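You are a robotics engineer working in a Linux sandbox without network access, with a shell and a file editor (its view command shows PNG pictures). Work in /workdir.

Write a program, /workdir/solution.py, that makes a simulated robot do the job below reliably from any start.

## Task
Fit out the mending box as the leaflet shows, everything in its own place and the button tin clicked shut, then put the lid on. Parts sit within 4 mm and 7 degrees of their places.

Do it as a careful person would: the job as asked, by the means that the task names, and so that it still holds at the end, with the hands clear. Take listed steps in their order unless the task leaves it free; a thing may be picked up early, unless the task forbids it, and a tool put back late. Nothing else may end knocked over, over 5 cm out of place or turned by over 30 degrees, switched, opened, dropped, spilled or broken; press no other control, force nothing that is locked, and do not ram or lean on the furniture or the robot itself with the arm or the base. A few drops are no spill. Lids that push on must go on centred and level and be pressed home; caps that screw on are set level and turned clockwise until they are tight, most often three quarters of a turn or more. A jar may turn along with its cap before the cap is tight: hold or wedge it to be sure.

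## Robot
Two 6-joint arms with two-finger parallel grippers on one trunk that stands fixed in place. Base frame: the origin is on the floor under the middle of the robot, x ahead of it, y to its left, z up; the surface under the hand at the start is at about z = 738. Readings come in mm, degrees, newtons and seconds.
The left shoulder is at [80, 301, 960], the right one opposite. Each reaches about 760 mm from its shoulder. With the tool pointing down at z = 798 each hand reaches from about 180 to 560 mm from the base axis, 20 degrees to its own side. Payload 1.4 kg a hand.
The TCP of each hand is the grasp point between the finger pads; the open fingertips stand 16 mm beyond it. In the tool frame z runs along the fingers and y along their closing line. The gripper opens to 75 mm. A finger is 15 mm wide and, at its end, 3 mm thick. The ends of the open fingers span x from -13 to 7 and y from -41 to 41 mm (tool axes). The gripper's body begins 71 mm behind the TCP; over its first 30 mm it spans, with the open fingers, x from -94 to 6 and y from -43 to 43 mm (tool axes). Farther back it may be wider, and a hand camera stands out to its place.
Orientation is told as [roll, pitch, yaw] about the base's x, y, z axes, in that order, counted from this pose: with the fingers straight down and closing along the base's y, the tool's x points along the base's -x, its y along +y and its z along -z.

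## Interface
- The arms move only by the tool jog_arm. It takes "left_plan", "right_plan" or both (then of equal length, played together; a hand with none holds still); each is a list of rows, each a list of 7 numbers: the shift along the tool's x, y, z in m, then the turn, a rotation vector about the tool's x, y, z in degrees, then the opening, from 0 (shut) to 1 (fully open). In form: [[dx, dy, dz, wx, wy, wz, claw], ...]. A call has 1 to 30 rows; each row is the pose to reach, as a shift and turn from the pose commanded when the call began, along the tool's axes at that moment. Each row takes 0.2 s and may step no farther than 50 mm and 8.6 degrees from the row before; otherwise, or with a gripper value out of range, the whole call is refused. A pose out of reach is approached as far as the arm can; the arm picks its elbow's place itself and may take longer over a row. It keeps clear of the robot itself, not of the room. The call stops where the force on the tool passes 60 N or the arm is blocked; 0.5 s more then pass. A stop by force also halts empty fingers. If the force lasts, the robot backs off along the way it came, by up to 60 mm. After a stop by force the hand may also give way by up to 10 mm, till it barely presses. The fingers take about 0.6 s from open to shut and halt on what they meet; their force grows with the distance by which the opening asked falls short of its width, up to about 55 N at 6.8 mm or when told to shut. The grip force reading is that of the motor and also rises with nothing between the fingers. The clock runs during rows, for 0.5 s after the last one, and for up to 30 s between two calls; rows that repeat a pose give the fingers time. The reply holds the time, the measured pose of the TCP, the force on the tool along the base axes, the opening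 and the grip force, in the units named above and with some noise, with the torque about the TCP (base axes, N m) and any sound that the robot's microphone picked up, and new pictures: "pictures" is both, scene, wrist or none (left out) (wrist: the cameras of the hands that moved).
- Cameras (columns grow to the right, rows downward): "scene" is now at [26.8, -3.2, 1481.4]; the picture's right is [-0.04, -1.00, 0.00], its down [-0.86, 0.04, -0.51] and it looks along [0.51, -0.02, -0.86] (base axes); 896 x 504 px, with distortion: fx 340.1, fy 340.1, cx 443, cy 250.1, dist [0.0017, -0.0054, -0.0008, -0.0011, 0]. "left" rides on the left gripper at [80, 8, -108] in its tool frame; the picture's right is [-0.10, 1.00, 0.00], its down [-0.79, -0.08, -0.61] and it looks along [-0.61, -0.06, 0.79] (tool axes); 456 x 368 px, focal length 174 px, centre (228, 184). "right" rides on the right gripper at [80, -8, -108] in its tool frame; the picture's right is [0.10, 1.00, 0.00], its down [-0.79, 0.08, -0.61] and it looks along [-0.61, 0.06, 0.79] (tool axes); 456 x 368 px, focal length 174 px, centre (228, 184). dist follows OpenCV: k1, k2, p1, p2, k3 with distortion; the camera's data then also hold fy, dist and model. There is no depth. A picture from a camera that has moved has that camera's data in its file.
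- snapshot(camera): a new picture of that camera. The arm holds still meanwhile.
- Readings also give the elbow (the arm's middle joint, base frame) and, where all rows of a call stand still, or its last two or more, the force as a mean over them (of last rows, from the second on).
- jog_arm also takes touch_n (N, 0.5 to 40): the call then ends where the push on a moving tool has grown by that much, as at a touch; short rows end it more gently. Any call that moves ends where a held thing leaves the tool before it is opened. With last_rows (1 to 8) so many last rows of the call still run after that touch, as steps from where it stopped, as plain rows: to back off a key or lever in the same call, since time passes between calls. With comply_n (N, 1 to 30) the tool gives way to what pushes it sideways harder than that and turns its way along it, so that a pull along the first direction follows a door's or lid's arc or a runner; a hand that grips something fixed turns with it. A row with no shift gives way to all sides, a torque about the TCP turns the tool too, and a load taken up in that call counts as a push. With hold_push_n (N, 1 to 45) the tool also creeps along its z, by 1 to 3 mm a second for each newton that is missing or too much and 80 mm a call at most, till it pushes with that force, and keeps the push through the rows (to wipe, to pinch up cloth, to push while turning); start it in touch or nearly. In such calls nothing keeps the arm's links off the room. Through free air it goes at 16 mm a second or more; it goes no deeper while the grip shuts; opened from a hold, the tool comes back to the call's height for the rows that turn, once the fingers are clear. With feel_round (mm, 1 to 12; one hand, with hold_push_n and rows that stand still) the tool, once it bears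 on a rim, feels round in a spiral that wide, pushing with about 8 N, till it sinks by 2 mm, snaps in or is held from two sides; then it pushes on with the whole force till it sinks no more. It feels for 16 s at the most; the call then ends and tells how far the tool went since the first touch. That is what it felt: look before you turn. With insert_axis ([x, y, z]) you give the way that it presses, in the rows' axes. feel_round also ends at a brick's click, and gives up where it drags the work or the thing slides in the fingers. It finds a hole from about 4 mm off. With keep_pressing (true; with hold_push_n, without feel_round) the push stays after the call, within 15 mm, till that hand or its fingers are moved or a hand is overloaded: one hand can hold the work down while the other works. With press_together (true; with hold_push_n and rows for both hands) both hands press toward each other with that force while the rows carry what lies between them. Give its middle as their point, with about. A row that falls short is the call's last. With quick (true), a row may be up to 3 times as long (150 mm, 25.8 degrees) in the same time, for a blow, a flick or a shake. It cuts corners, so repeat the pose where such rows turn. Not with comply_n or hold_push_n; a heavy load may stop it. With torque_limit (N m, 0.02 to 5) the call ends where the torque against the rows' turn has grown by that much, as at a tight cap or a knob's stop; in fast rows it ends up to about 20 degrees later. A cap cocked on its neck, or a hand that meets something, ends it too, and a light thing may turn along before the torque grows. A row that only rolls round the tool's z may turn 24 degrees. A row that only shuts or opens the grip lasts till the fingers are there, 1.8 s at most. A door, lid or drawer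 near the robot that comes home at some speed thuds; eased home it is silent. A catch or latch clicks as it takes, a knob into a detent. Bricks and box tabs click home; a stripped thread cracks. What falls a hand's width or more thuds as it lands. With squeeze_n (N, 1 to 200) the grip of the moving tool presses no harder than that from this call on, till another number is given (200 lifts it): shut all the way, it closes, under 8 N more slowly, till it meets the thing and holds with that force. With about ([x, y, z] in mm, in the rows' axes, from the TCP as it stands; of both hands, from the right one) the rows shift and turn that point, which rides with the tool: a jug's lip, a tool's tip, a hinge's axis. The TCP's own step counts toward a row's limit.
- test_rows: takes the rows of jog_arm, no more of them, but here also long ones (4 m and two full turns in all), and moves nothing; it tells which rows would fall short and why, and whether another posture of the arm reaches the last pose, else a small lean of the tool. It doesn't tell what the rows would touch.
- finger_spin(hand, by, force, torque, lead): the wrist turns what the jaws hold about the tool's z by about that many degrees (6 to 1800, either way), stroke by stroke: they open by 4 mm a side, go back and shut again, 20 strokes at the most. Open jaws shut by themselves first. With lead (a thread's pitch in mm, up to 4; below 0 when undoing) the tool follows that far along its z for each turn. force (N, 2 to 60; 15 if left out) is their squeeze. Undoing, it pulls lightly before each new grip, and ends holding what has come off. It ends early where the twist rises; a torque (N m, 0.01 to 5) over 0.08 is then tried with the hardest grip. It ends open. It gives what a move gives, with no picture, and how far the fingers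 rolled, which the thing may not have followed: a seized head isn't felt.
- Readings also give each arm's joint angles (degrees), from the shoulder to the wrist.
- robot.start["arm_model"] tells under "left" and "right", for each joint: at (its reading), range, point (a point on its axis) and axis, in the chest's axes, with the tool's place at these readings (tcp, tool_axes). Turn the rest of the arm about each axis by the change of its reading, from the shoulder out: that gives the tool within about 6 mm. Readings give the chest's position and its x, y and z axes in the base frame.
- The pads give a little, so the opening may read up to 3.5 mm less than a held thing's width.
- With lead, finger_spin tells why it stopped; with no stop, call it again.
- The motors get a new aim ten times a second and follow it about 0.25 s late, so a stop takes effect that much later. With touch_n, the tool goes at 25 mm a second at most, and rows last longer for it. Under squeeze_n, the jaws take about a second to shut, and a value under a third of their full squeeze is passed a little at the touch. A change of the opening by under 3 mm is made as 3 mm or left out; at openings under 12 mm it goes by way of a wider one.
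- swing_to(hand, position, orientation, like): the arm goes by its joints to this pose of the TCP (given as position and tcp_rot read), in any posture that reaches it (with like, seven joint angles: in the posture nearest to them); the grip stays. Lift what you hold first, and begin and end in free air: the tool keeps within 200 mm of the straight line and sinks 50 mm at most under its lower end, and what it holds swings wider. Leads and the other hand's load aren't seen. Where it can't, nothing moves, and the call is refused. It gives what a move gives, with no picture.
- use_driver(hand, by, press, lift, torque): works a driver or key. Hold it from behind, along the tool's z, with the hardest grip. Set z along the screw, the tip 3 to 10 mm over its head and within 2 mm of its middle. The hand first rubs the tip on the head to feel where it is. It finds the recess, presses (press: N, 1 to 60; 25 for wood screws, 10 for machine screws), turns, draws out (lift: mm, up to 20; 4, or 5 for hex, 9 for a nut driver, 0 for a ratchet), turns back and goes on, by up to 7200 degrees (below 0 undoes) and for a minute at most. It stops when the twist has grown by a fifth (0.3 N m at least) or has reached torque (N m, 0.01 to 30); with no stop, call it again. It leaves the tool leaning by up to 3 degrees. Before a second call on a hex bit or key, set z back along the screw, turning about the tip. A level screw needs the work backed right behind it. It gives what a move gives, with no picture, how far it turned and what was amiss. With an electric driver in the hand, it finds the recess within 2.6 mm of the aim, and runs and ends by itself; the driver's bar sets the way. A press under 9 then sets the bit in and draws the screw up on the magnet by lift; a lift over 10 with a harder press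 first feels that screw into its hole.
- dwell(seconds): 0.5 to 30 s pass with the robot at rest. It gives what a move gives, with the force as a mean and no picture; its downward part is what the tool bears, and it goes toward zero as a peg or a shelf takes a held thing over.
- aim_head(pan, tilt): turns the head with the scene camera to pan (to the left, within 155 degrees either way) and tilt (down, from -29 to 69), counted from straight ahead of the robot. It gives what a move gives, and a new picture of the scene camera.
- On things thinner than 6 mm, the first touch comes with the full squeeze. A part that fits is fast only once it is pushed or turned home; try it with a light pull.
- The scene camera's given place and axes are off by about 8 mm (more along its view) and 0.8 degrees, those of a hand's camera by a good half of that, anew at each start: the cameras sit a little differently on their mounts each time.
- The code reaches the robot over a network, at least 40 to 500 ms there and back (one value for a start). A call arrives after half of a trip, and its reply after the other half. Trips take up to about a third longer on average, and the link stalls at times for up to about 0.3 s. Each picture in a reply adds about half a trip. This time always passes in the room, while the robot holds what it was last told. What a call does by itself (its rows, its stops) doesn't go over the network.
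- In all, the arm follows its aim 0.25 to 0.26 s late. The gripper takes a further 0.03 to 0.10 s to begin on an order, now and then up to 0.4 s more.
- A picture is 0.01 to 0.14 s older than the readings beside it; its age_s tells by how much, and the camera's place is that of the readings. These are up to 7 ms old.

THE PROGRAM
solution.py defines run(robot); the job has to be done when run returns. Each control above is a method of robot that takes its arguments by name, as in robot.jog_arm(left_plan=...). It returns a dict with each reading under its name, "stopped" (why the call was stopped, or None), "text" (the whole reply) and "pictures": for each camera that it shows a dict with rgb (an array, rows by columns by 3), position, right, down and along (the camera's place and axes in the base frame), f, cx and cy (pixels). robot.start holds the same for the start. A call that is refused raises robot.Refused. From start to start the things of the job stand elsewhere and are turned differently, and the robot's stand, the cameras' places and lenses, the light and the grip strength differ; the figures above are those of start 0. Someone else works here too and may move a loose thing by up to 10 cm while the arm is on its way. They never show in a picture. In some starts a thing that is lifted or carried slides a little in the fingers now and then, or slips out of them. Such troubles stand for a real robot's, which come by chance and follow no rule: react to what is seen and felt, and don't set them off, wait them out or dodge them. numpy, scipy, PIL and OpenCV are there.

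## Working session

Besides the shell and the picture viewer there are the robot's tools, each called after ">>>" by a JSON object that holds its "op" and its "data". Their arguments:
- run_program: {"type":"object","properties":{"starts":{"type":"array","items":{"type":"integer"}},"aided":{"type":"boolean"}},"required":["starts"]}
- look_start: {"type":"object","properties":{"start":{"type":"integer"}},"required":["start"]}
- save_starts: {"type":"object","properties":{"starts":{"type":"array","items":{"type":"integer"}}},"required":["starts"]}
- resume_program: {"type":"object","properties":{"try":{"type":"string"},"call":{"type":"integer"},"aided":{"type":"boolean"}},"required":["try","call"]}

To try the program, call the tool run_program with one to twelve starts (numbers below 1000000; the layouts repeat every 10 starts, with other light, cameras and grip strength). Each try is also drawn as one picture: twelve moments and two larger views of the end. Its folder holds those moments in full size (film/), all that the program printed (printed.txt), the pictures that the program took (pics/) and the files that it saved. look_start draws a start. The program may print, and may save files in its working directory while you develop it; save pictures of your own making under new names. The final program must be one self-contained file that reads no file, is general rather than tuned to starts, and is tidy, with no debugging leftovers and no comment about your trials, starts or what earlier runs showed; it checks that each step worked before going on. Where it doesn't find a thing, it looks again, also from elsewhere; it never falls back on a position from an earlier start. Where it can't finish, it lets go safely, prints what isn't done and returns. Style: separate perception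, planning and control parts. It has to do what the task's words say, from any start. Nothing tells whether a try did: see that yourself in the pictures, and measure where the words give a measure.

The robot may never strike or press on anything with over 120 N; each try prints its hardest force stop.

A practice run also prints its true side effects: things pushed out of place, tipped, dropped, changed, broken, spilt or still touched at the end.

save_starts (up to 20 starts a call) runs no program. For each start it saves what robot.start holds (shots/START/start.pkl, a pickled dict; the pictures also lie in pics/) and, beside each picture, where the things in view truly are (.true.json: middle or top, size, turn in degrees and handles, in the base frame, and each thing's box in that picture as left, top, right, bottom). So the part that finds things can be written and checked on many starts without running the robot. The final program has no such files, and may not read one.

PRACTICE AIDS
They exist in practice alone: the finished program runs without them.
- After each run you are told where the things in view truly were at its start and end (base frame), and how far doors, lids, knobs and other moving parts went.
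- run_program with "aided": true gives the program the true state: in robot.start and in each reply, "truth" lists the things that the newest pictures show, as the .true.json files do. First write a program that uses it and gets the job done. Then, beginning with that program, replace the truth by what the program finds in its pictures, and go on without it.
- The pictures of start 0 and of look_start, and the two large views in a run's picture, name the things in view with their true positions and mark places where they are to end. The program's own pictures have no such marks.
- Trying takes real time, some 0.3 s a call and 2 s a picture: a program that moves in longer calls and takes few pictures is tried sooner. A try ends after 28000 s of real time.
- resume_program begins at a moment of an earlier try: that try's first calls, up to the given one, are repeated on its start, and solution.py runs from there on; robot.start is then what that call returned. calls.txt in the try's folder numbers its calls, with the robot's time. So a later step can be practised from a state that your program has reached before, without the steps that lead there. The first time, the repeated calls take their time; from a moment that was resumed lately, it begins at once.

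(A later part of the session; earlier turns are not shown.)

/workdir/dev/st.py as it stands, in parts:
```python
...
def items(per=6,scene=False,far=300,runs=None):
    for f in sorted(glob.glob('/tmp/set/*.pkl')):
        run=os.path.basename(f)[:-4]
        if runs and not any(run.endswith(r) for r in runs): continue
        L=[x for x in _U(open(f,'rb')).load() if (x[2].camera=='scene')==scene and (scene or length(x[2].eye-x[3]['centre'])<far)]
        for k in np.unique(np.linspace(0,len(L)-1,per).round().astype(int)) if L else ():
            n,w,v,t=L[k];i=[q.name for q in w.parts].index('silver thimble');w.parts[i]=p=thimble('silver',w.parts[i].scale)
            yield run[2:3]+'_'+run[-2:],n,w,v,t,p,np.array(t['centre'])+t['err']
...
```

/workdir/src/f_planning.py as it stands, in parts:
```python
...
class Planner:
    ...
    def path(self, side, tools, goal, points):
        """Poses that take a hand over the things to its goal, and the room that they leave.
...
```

```bash
cd /workdir && cat /tmp/final_v1.py > solution.py && cat >> solution.py <<'E'

_job = run
def run(robot):
    if robot.start['t'] < 100: return _job(robot)
    import json
    seen={}
    def note(o):
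        for t in o.get('truth') or []:
            seen[t['name']+(str(t['centre'][:2]) if t['name']=='short divider' else '')]=t
    note(robot.start)
    for c in ('left','right'): note(robot.snapshot(camera=c))
    need=('button tin','button tin lid','darning mushroom','tape measure','gold thimble','silver thimble','pin cushion')
    for tilt,pans in ((56,(0,)),(14,(0,)),(18,(0,)),(22,(0,)),(26,(0,)),(30,range(-90,101,10)),(38,range(-120,131,6))):
        for pan in pans:
            if tilt in(30,38) and abs(pan-5)<35 or tilt!=56 and all(k in seen for k in need): continue
            note(robot.aim_head(pan=pan,tilt=tilt))
    json.dump(seen,open('seen.json','w'));print(len(seen),[k for k in need if k not in seen])
E
python -m py_compile solution.py
```

```text
(no output)
```

>>> {"op": "resume_program", "data": {"try": "054_start70", "call": 1036, "aided": true}}

```text
start 70: the program ran to its end; ended at 2392 s after 52 calls; force stops 0; side effects: none; picture: runs/056_start70/film.png
truly, at the start (base frame, mm): mending box middle [511.0, 52.0, 765.0], turned -90.0 degrees; long divider middle [469.0, -212.0, 764.0], turned -4.0 degrees; short divider middle [430.0, -156.0, 764.0], turned -4.0 degrees; short divider middle [514.0, -189.0, 764.0], turned -4.0 degrees; mending box lid middle [461.0, -322.0, 775.0], turned -4.0 degrees; white thread reel middle [448.0, 273.0, 768.0], turned -132.0 degrees; yellow thread reel middle [410.0, 277.0, 768.0], turned 175.0 degrees; red thread reel middle [572.0, 525.0, 762.0], turned -126.0 degrees; green thread reel middle [527.0, 378.0, 768.0], turned -91.0 degrees; blue thread reel middle [608.0, 298.0, 768.0], turned -126.0 degrees; black thread reel middle [734.0, 431.0, 762.0], turned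 2.0 degrees; gold thimble middle [357.0, 293.0, 752.0], turned -110.0 degrees; silver thimble middle [390.0, 566.0, 746.0], turned 17.0 degrees; green needle case middle [475.0, 317.0, 751.0], turned -8.0 degrees; purple needle case middle [426.0, 510.0, 751.0], turned -153.0 degrees; pin cushion middle [527.0, 442.0, 769.0], turned -91.0 degrees
truly, at the end (base frame, mm): mending box middle [517.0, 51.0, 765.0], turned -90.0 degrees; long divider middle [536.0, 51.0, 767.0], turned 90.0 degrees; short divider middle [517.0, 93.0, 767.0], turned 0.0 degrees; mending box lid middle [517.0, 51.0, 813.0], turned 90.0 degrees; yellow thread reel middle [568.0, 117.0, 772.0], turned 122.0 degrees; blue thread reel middle [568.0, -16.0, 772.0], turned 98.0 degrees; silver thimble middle [514.0, 117.0, 786.0], turned -13.0 degrees; pin cushion middle [468.0, 137.0, 773.0], turned 167.0 degrees; darning mushroom middle [506.0, -35.0, 778.0], turned -139.0 degrees; notions tray middle [488.0, 349.0, 755.0], turned -91.0 degrees; divider tray middle [464.0, -277.0, 747.0], turned -94.0 degrees
20 ['button tin', 'button tin lid']
```

```bash
cd /workdir && cp /tmp/final_v1.py solution.py && cmp solution.py runs/054_start70/solution.py && echo "final restored" && python - <<'E'
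import json
S=json.load(open('/workdir/runs/056_start70/seen.json'))
for k,t in S.items(): print(t['name'],t['centre'],'yaw',t['yaw'],'tilt',t['tilt'],t['foot_top_z'])
E
for d in runs/054_*; do echo "$d $(cut -d' ' -f4- $d/calls.txt | cut -c1-90 | sort | uniq -c | tr -s ' ' | tr '\n' ';')"; done
```

```text
final restored
mending box [517.0, 51.0, 765.0] yaw -90.0 tilt 0 [738.0, 793.0]
long divider [536.0, 51.0, 767.0] yaw 90.0 tilt 0 [747.0, 787.0]
short divider [517.0, 93.0, 767.0] yaw 0.0 tilt 0 [747.0, 787.0]
short divider [517.0, 8.0, 767.0] yaw 0.0 tilt 0 [747.0, 787.0]
mending box lid [517.0, 51.0, 813.0] yaw 90.0 tilt 0 [782.0, 844.0]
white thread reel [568.0, 157.0, 772.0] yaw 91.0 tilt 0 [747.0, 797.0]
yellow thread reel [568.0, 117.0, 772.0] yaw 122.0 tilt 0 [747.0, 797.0]
red thread reel [568.0, 71.0, 772.0] yaw 78.0 tilt 0 [747.0, 797.0]
green thread reel [568.0, 31.0, 772.0] yaw -92.0 tilt 0 [747.0, 797.0]
blue thread reel [568.0, -16.0, 772.0] yaw 98.0 tilt 0 [747.0, 797.0]
black thread reel [568.0, -56.0, 772.0] yaw -66.0 tilt 0 [747.0, 797.0]
gold thimble [515.0, 155.0, 786.0] yaw -18.0 tilt 0 [775.0, 796.0]
silver thimble [514.0, 117.0, 786.0] yaw -13.0 tilt 0 [775.0, 796.0]
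green needle case [514.0, 70.0, 777.0] yaw -101.0 tilt 0 [747.0, 807.0]
purple needle case [513.0, 32.0, 777.0] yaw 18.0 tilt 0 [747.0, 807.0]
pin cushion [468.0, 137.0, 773.0] yaw 167.0 tilt 0 [747.0, 799.0]
darning mushroom [506.0, -35.0, 778.0] yaw -139.0 tilt 0 [747.0, 808.0]
notions tray [488.0, 349.0, 755.0] yaw -91.0 tilt 0 [738.0, 772.0]
divider tray [464.0, -277.0, 747.0] yaw -94.0 tilt 0 [738.0, 756.0]
tape measure [461.0, -35.0, 771.0] yaw 90.0 tilt 0 [747.0, 795.0]
runs/054_start70  2 aim_head; 1 dwell; 1033 jog_arm;
runs/054_start71  2 aim_head; 1081 jog_arm;
runs/054_start72  2 aim_head; 939 jog_arm;
runs/054_start73  4 aim_head; 886 jog_arm;
runs/054_start74  4 aim_head; 861 jog_arm;
runs/054_start75  2 aim_head; 36 dwell; 1037 jog_arm;
runs/054_start76  4 aim_head; 836 jog_arm;
runs/054_start77  2 aim_head; 904 jog_arm;
runs/054_start78  4 aim_head; 913 jog_arm;
runs/054_start79  2 aim_head; 1 dwell; 969 jog_arm;
```

```bash
cd /workdir && python - <<'E'
import numpy as np,glob,json
# box xy yaw | long | short | short | lid | 6 reels | gold silver | green purple | cushion
R={70:"517 51 -90 536 51 517 93 517 8 517 51 568 157 568 117 568 71 568 31 568 -16 568 -56 515 155 514 117 514 70 513 32 468 137",
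71:"533 40 -98 552 37 540 84 526 -5 533 40 601 141 595 100 588 52 581 11 575 -37 569 -78 546 149 540 110 533 59 527 21 495 137",
72:"533 27 -95 552 25 537 68 530 -15 534 27 591 126 588 86 584 42 580 3 577 -41 574 -81 539 129 536 91 532 45 529 8 492 113",
73:"408 14 -109 426 8 423 57 392 -29 408 14 496 102 481 62 465 17 451 -24 435 -70 421 -110 442 120 428 82 411 34 398 -4 389 117",
74:"390 185 -80 411 189 383 231 399 139 391 186 425 309 432 266 441 217 448 173 457 123 465 80 368 298 374 257 384 206 391 164 321 269",
75:"478 -118 -102 498 -122 488 -73 469 -163 479 -119 555 -17 547 -60 536 -108 528 -150 517 -199 509 -241 499 -6 491 -47 480 -97 472 -138 444 -17",
76:"449 4 172 446 -15 491 -2 406 10 449 3 547 -61 507 -55 462 -49 422 -43 377 -36 337 -32 553 -8 516 -2 468 4 430 10 540 42",
77:"524 61 -105 542 56 535 102 513 20 524 61 599 150 589 112 578 67 567 29 556 -15 546 -53 548 162 537 126 526 80 517 43 498 156",
78:"425 60 -100 444 57 433 102 418 18 426 60 493 155 486 115 479 71 472 31 463 -13 458 -53 441 163 433 126 426 80 420 42 391 152",
79:"539 122 11 535 142 492 113 586 131 540 122 413 155 457 163 507 172 551 181 600 191 644 199 426 96 466 105 520 114 561 123 456 49"}
N=np.array([(0,20),(-45,0),(45,0),(0,0)]+[(x,53) for x in(-111,-69,-21,21,69,111)]+[(-110,-3),(-70,-3),(-20,-3),(20,-3),(-90,-52)],float)
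for s,r in R.items():
    v=np.array(r.split(),float);a=np.radians(v[2]);P=(v[3:].reshape(-1,2)-v[:2])@np.array([[np.cos(a),-np.sin(a)],[np.sin(a),np.cos(a)]])
    k=(P*N).sum()/(N*N).sum();e=np.linalg.norm(P-k*N,axis=1);print(s,'scale %.3f worst %.1f mm (part %d)'%(k,e.max(),e.argmax()))
for d in sorted(glob.glob('runs/054_*')):
    L=[l.split() for l in open(d+'/calls.txt')]
    print(d[-2:],[(l[0],round(float(l[1])-float(p[1]))) for p,l in zip(L,L[1:]) if l[3]=='dwell' and float(l[1])-float(p[1])<20], [l[1] for p,l in zip(L,L[1:]) if l[3]=='dwell'][:1])
E
```

```text
70 scale 0.956 worst 1.4 mm (part 10)
71 scale 0.997 worst 1.7 mm (part 8)
72 scale 0.929 worst 1.5 mm (part 14)
73 scale 1.010 worst 1.2 mm (part 0)
74 scale 1.048 worst 1.4 mm (part 3)
75 scale 1.032 worst 1.4 mm (part 3)
76 scale 0.953 worst 1.2 mm (part 14)
77 scale 0.946 worst 1.4 mm (part 11)
78 scale 0.950 worst 1.8 mm (part 9)
79 scale 1.058 worst 1.4 mm (part 12)
70 [('771', 2)] ['1746.9']
71 [] []
72 [] []
73 [] []
74 [] []
75 [('851', 2)] ['1603.3']
76 [] []
77 [] []
78 [] []
79 [('603', 2)] ['1179.0']
```

```bash
cd /workdir && python - <<'E'
import cv2,numpy as np,glob,os
rows=[]
for s,c in((70,771),(75,851),(79,603)):
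    d=f'runs/054_start{s}';F=sorted(glob.glob(d+'/pics/*_left.png'),key=lambda f:int(os.path.basename(f).split('_')[0]))
    n=[int(os.path.basename(f).split('_')[0]) for f in F];tot=len(open(d+'/calls.txt').readlines())
    first=sorted(int(os.path.basename(f).split('_')[0]) for f in glob.glob(d+'/pics/*_scene.png'))
    heads=[int(l.split()[0]) for l in open(d+'/calls.txt') if 'aim_head' in l]
    print(s,first,heads,n[-1],tot)
    off=first[-1]-heads[-1];i=np.searchsorted(n,c+off);ims=[]
    for f in F[i-2:i+2]:
        im=cv2.resize(cv2.imread(f),(380,306));cv2.putText(im,f'{s} {os.path.basename(f)[:-4]} slip@{c+off}',(3,14),0,.5,(0,255,255),1);ims.append(im)
    rows.append(np.hstack(ims))
cv2.imwrite('v/slips054.png',np.vstack(rows))
E
```

```text
70 [0, 8, 9] [6, 7] 1091 1036
75 [0, 8, 9] [6, 7] 1134 1075
79 [0, 8, 9] [6, 7] 1022 972
```

View /workdir/v/slips054.png

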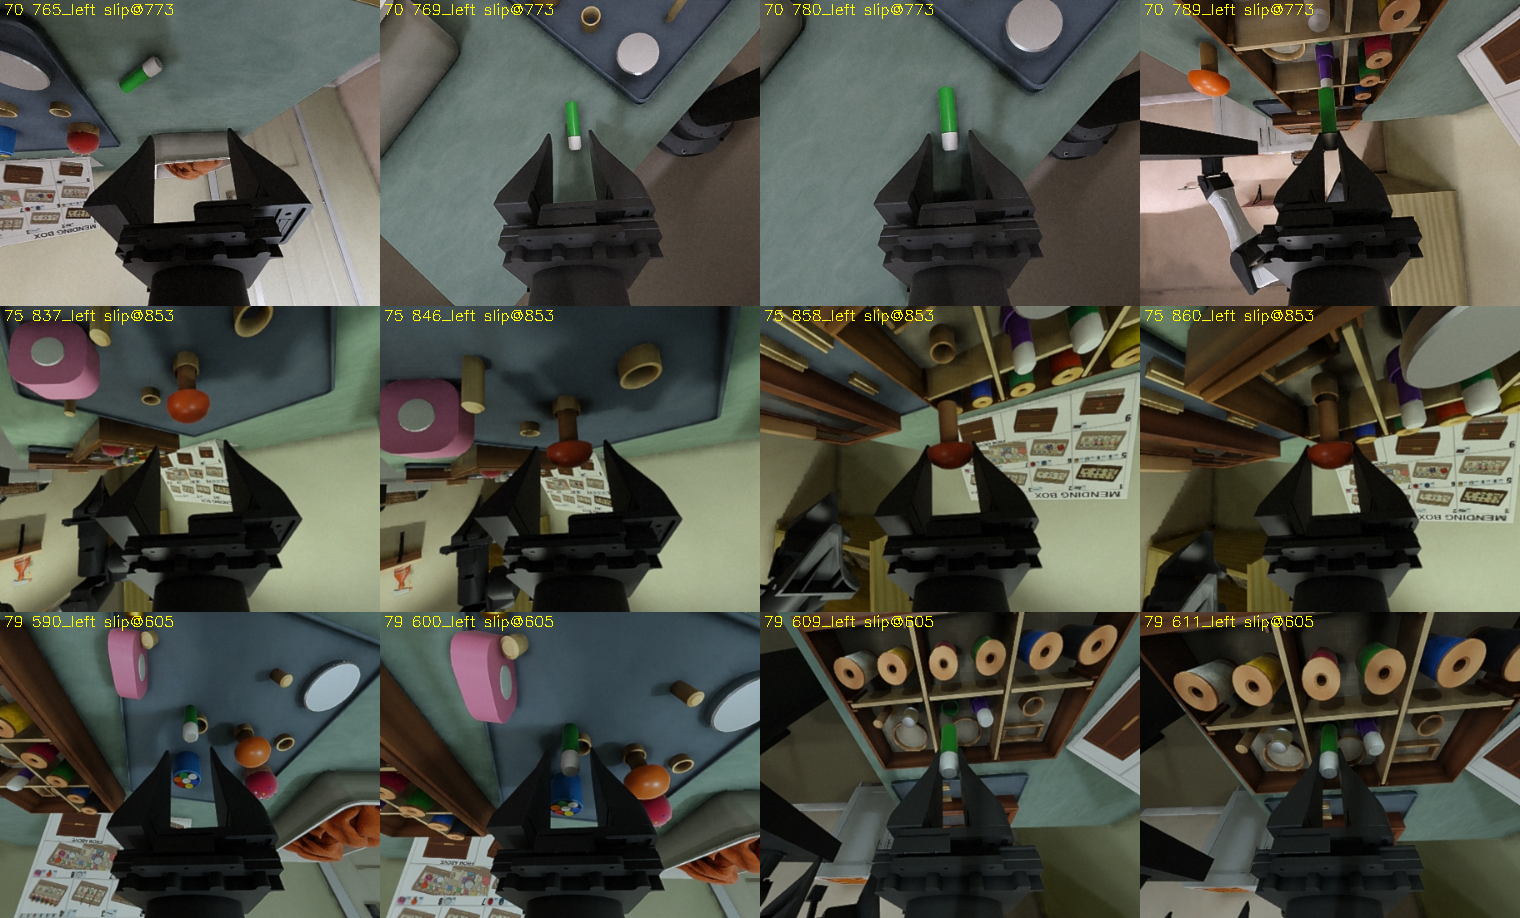

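```bash
cd /workdir && python - <<'E'
import cv2,numpy as np,glob,os
num=lambda f:int(os.path.basename(f).split('_')[0])
rows=[]
for s,c in((70,771),(75,851),(79,603)):
    d=f'runs/054_start{s}';F=sorted(glob.glob(d+'/pics/*_left.png'),key=num)
    both=sorted({num(f) for f in F}&{num(f) for f in glob.glob(d+'/pics/*_right.png')}-{0})
    call=lambda n:n-2-sum(b<n for b in both)
    n=[call(num(f)) for f in F];print(s,len(both),n[-1],len(open(d+'/calls.txt').readlines()))
    i=np.searchsorted(n,c);ims=[]
    for f in F[i-2:i+3]:
        im=cv2.resize(cv2.imread(f),(342,276));cv2.putText(im,f'{s} call {call(num(f))} slip@{c}',(3,14),0,.5,(0,255,255),1);ims.append(im)
    rows.append(np.hstack(ims))
cv2.imwrite('v/slips054b.png',np.vstack(rows))
E
```

```text
70 63 1027 1036
75 57 1076 1075
79 62 959 972
```

View /workdir/v/slips054b.png

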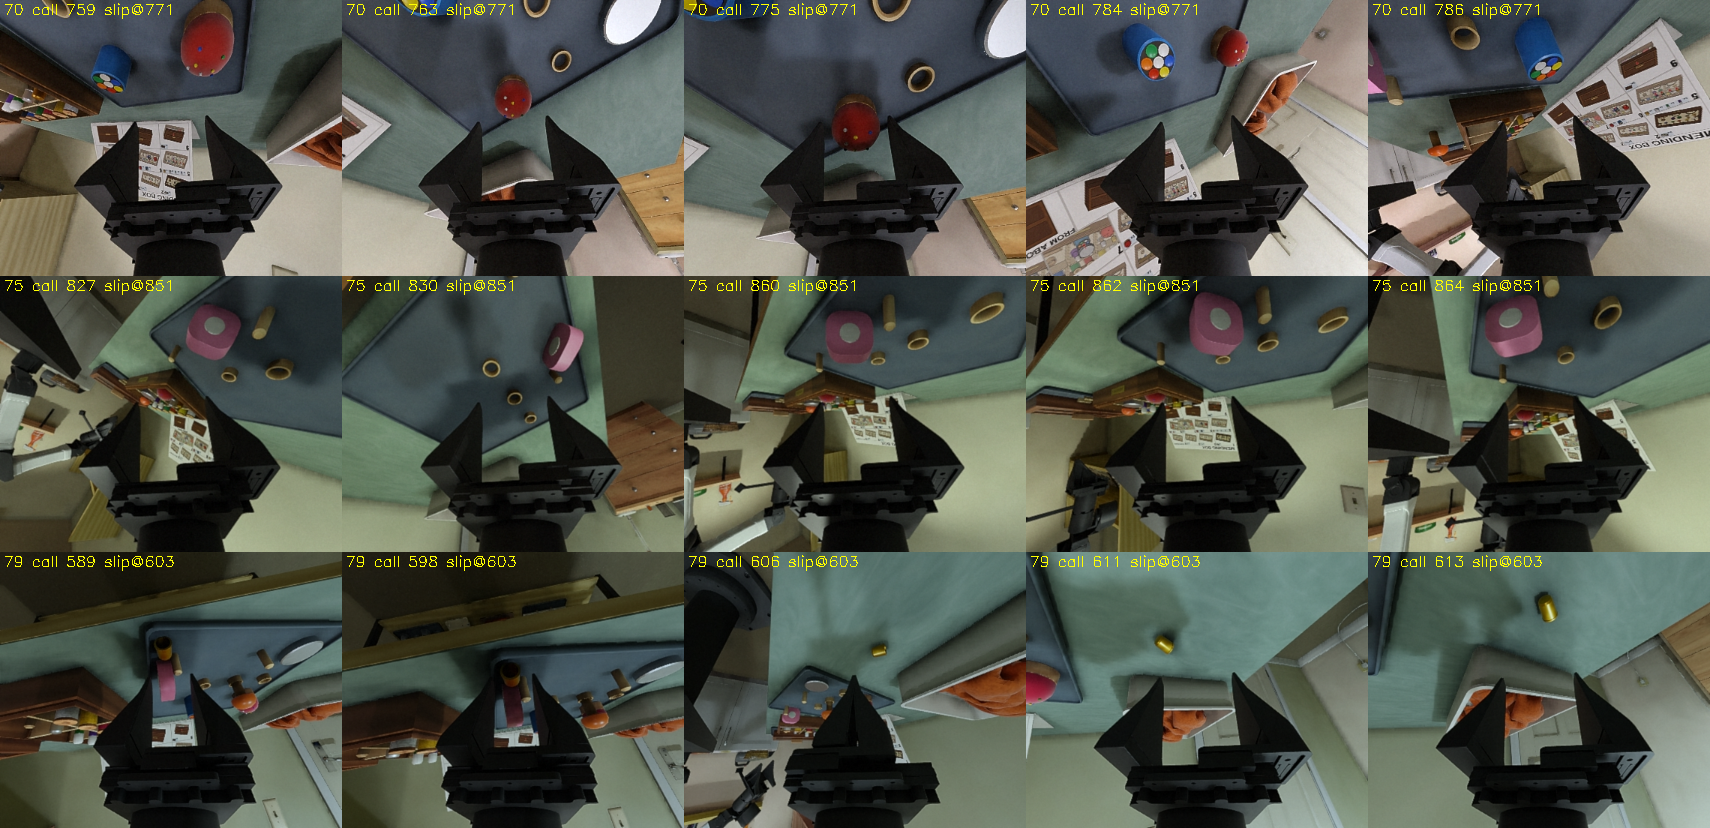

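```bash
cd /workdir && for d in runs/054_*; do cmp solution.py $d/solution.py || echo "differs $d"; done; python -m py_compile solution.py && echo ok; grep -c -E "truth|open\(|pickle|import os|import json" solution.py; tail -6 solution.py; ls STOP 2>/dev/null
```

```text
ok
0

def run(robot):
    job = Job(robot)
    if job.prepare():
        job.fit_out()
    job.finish()
```

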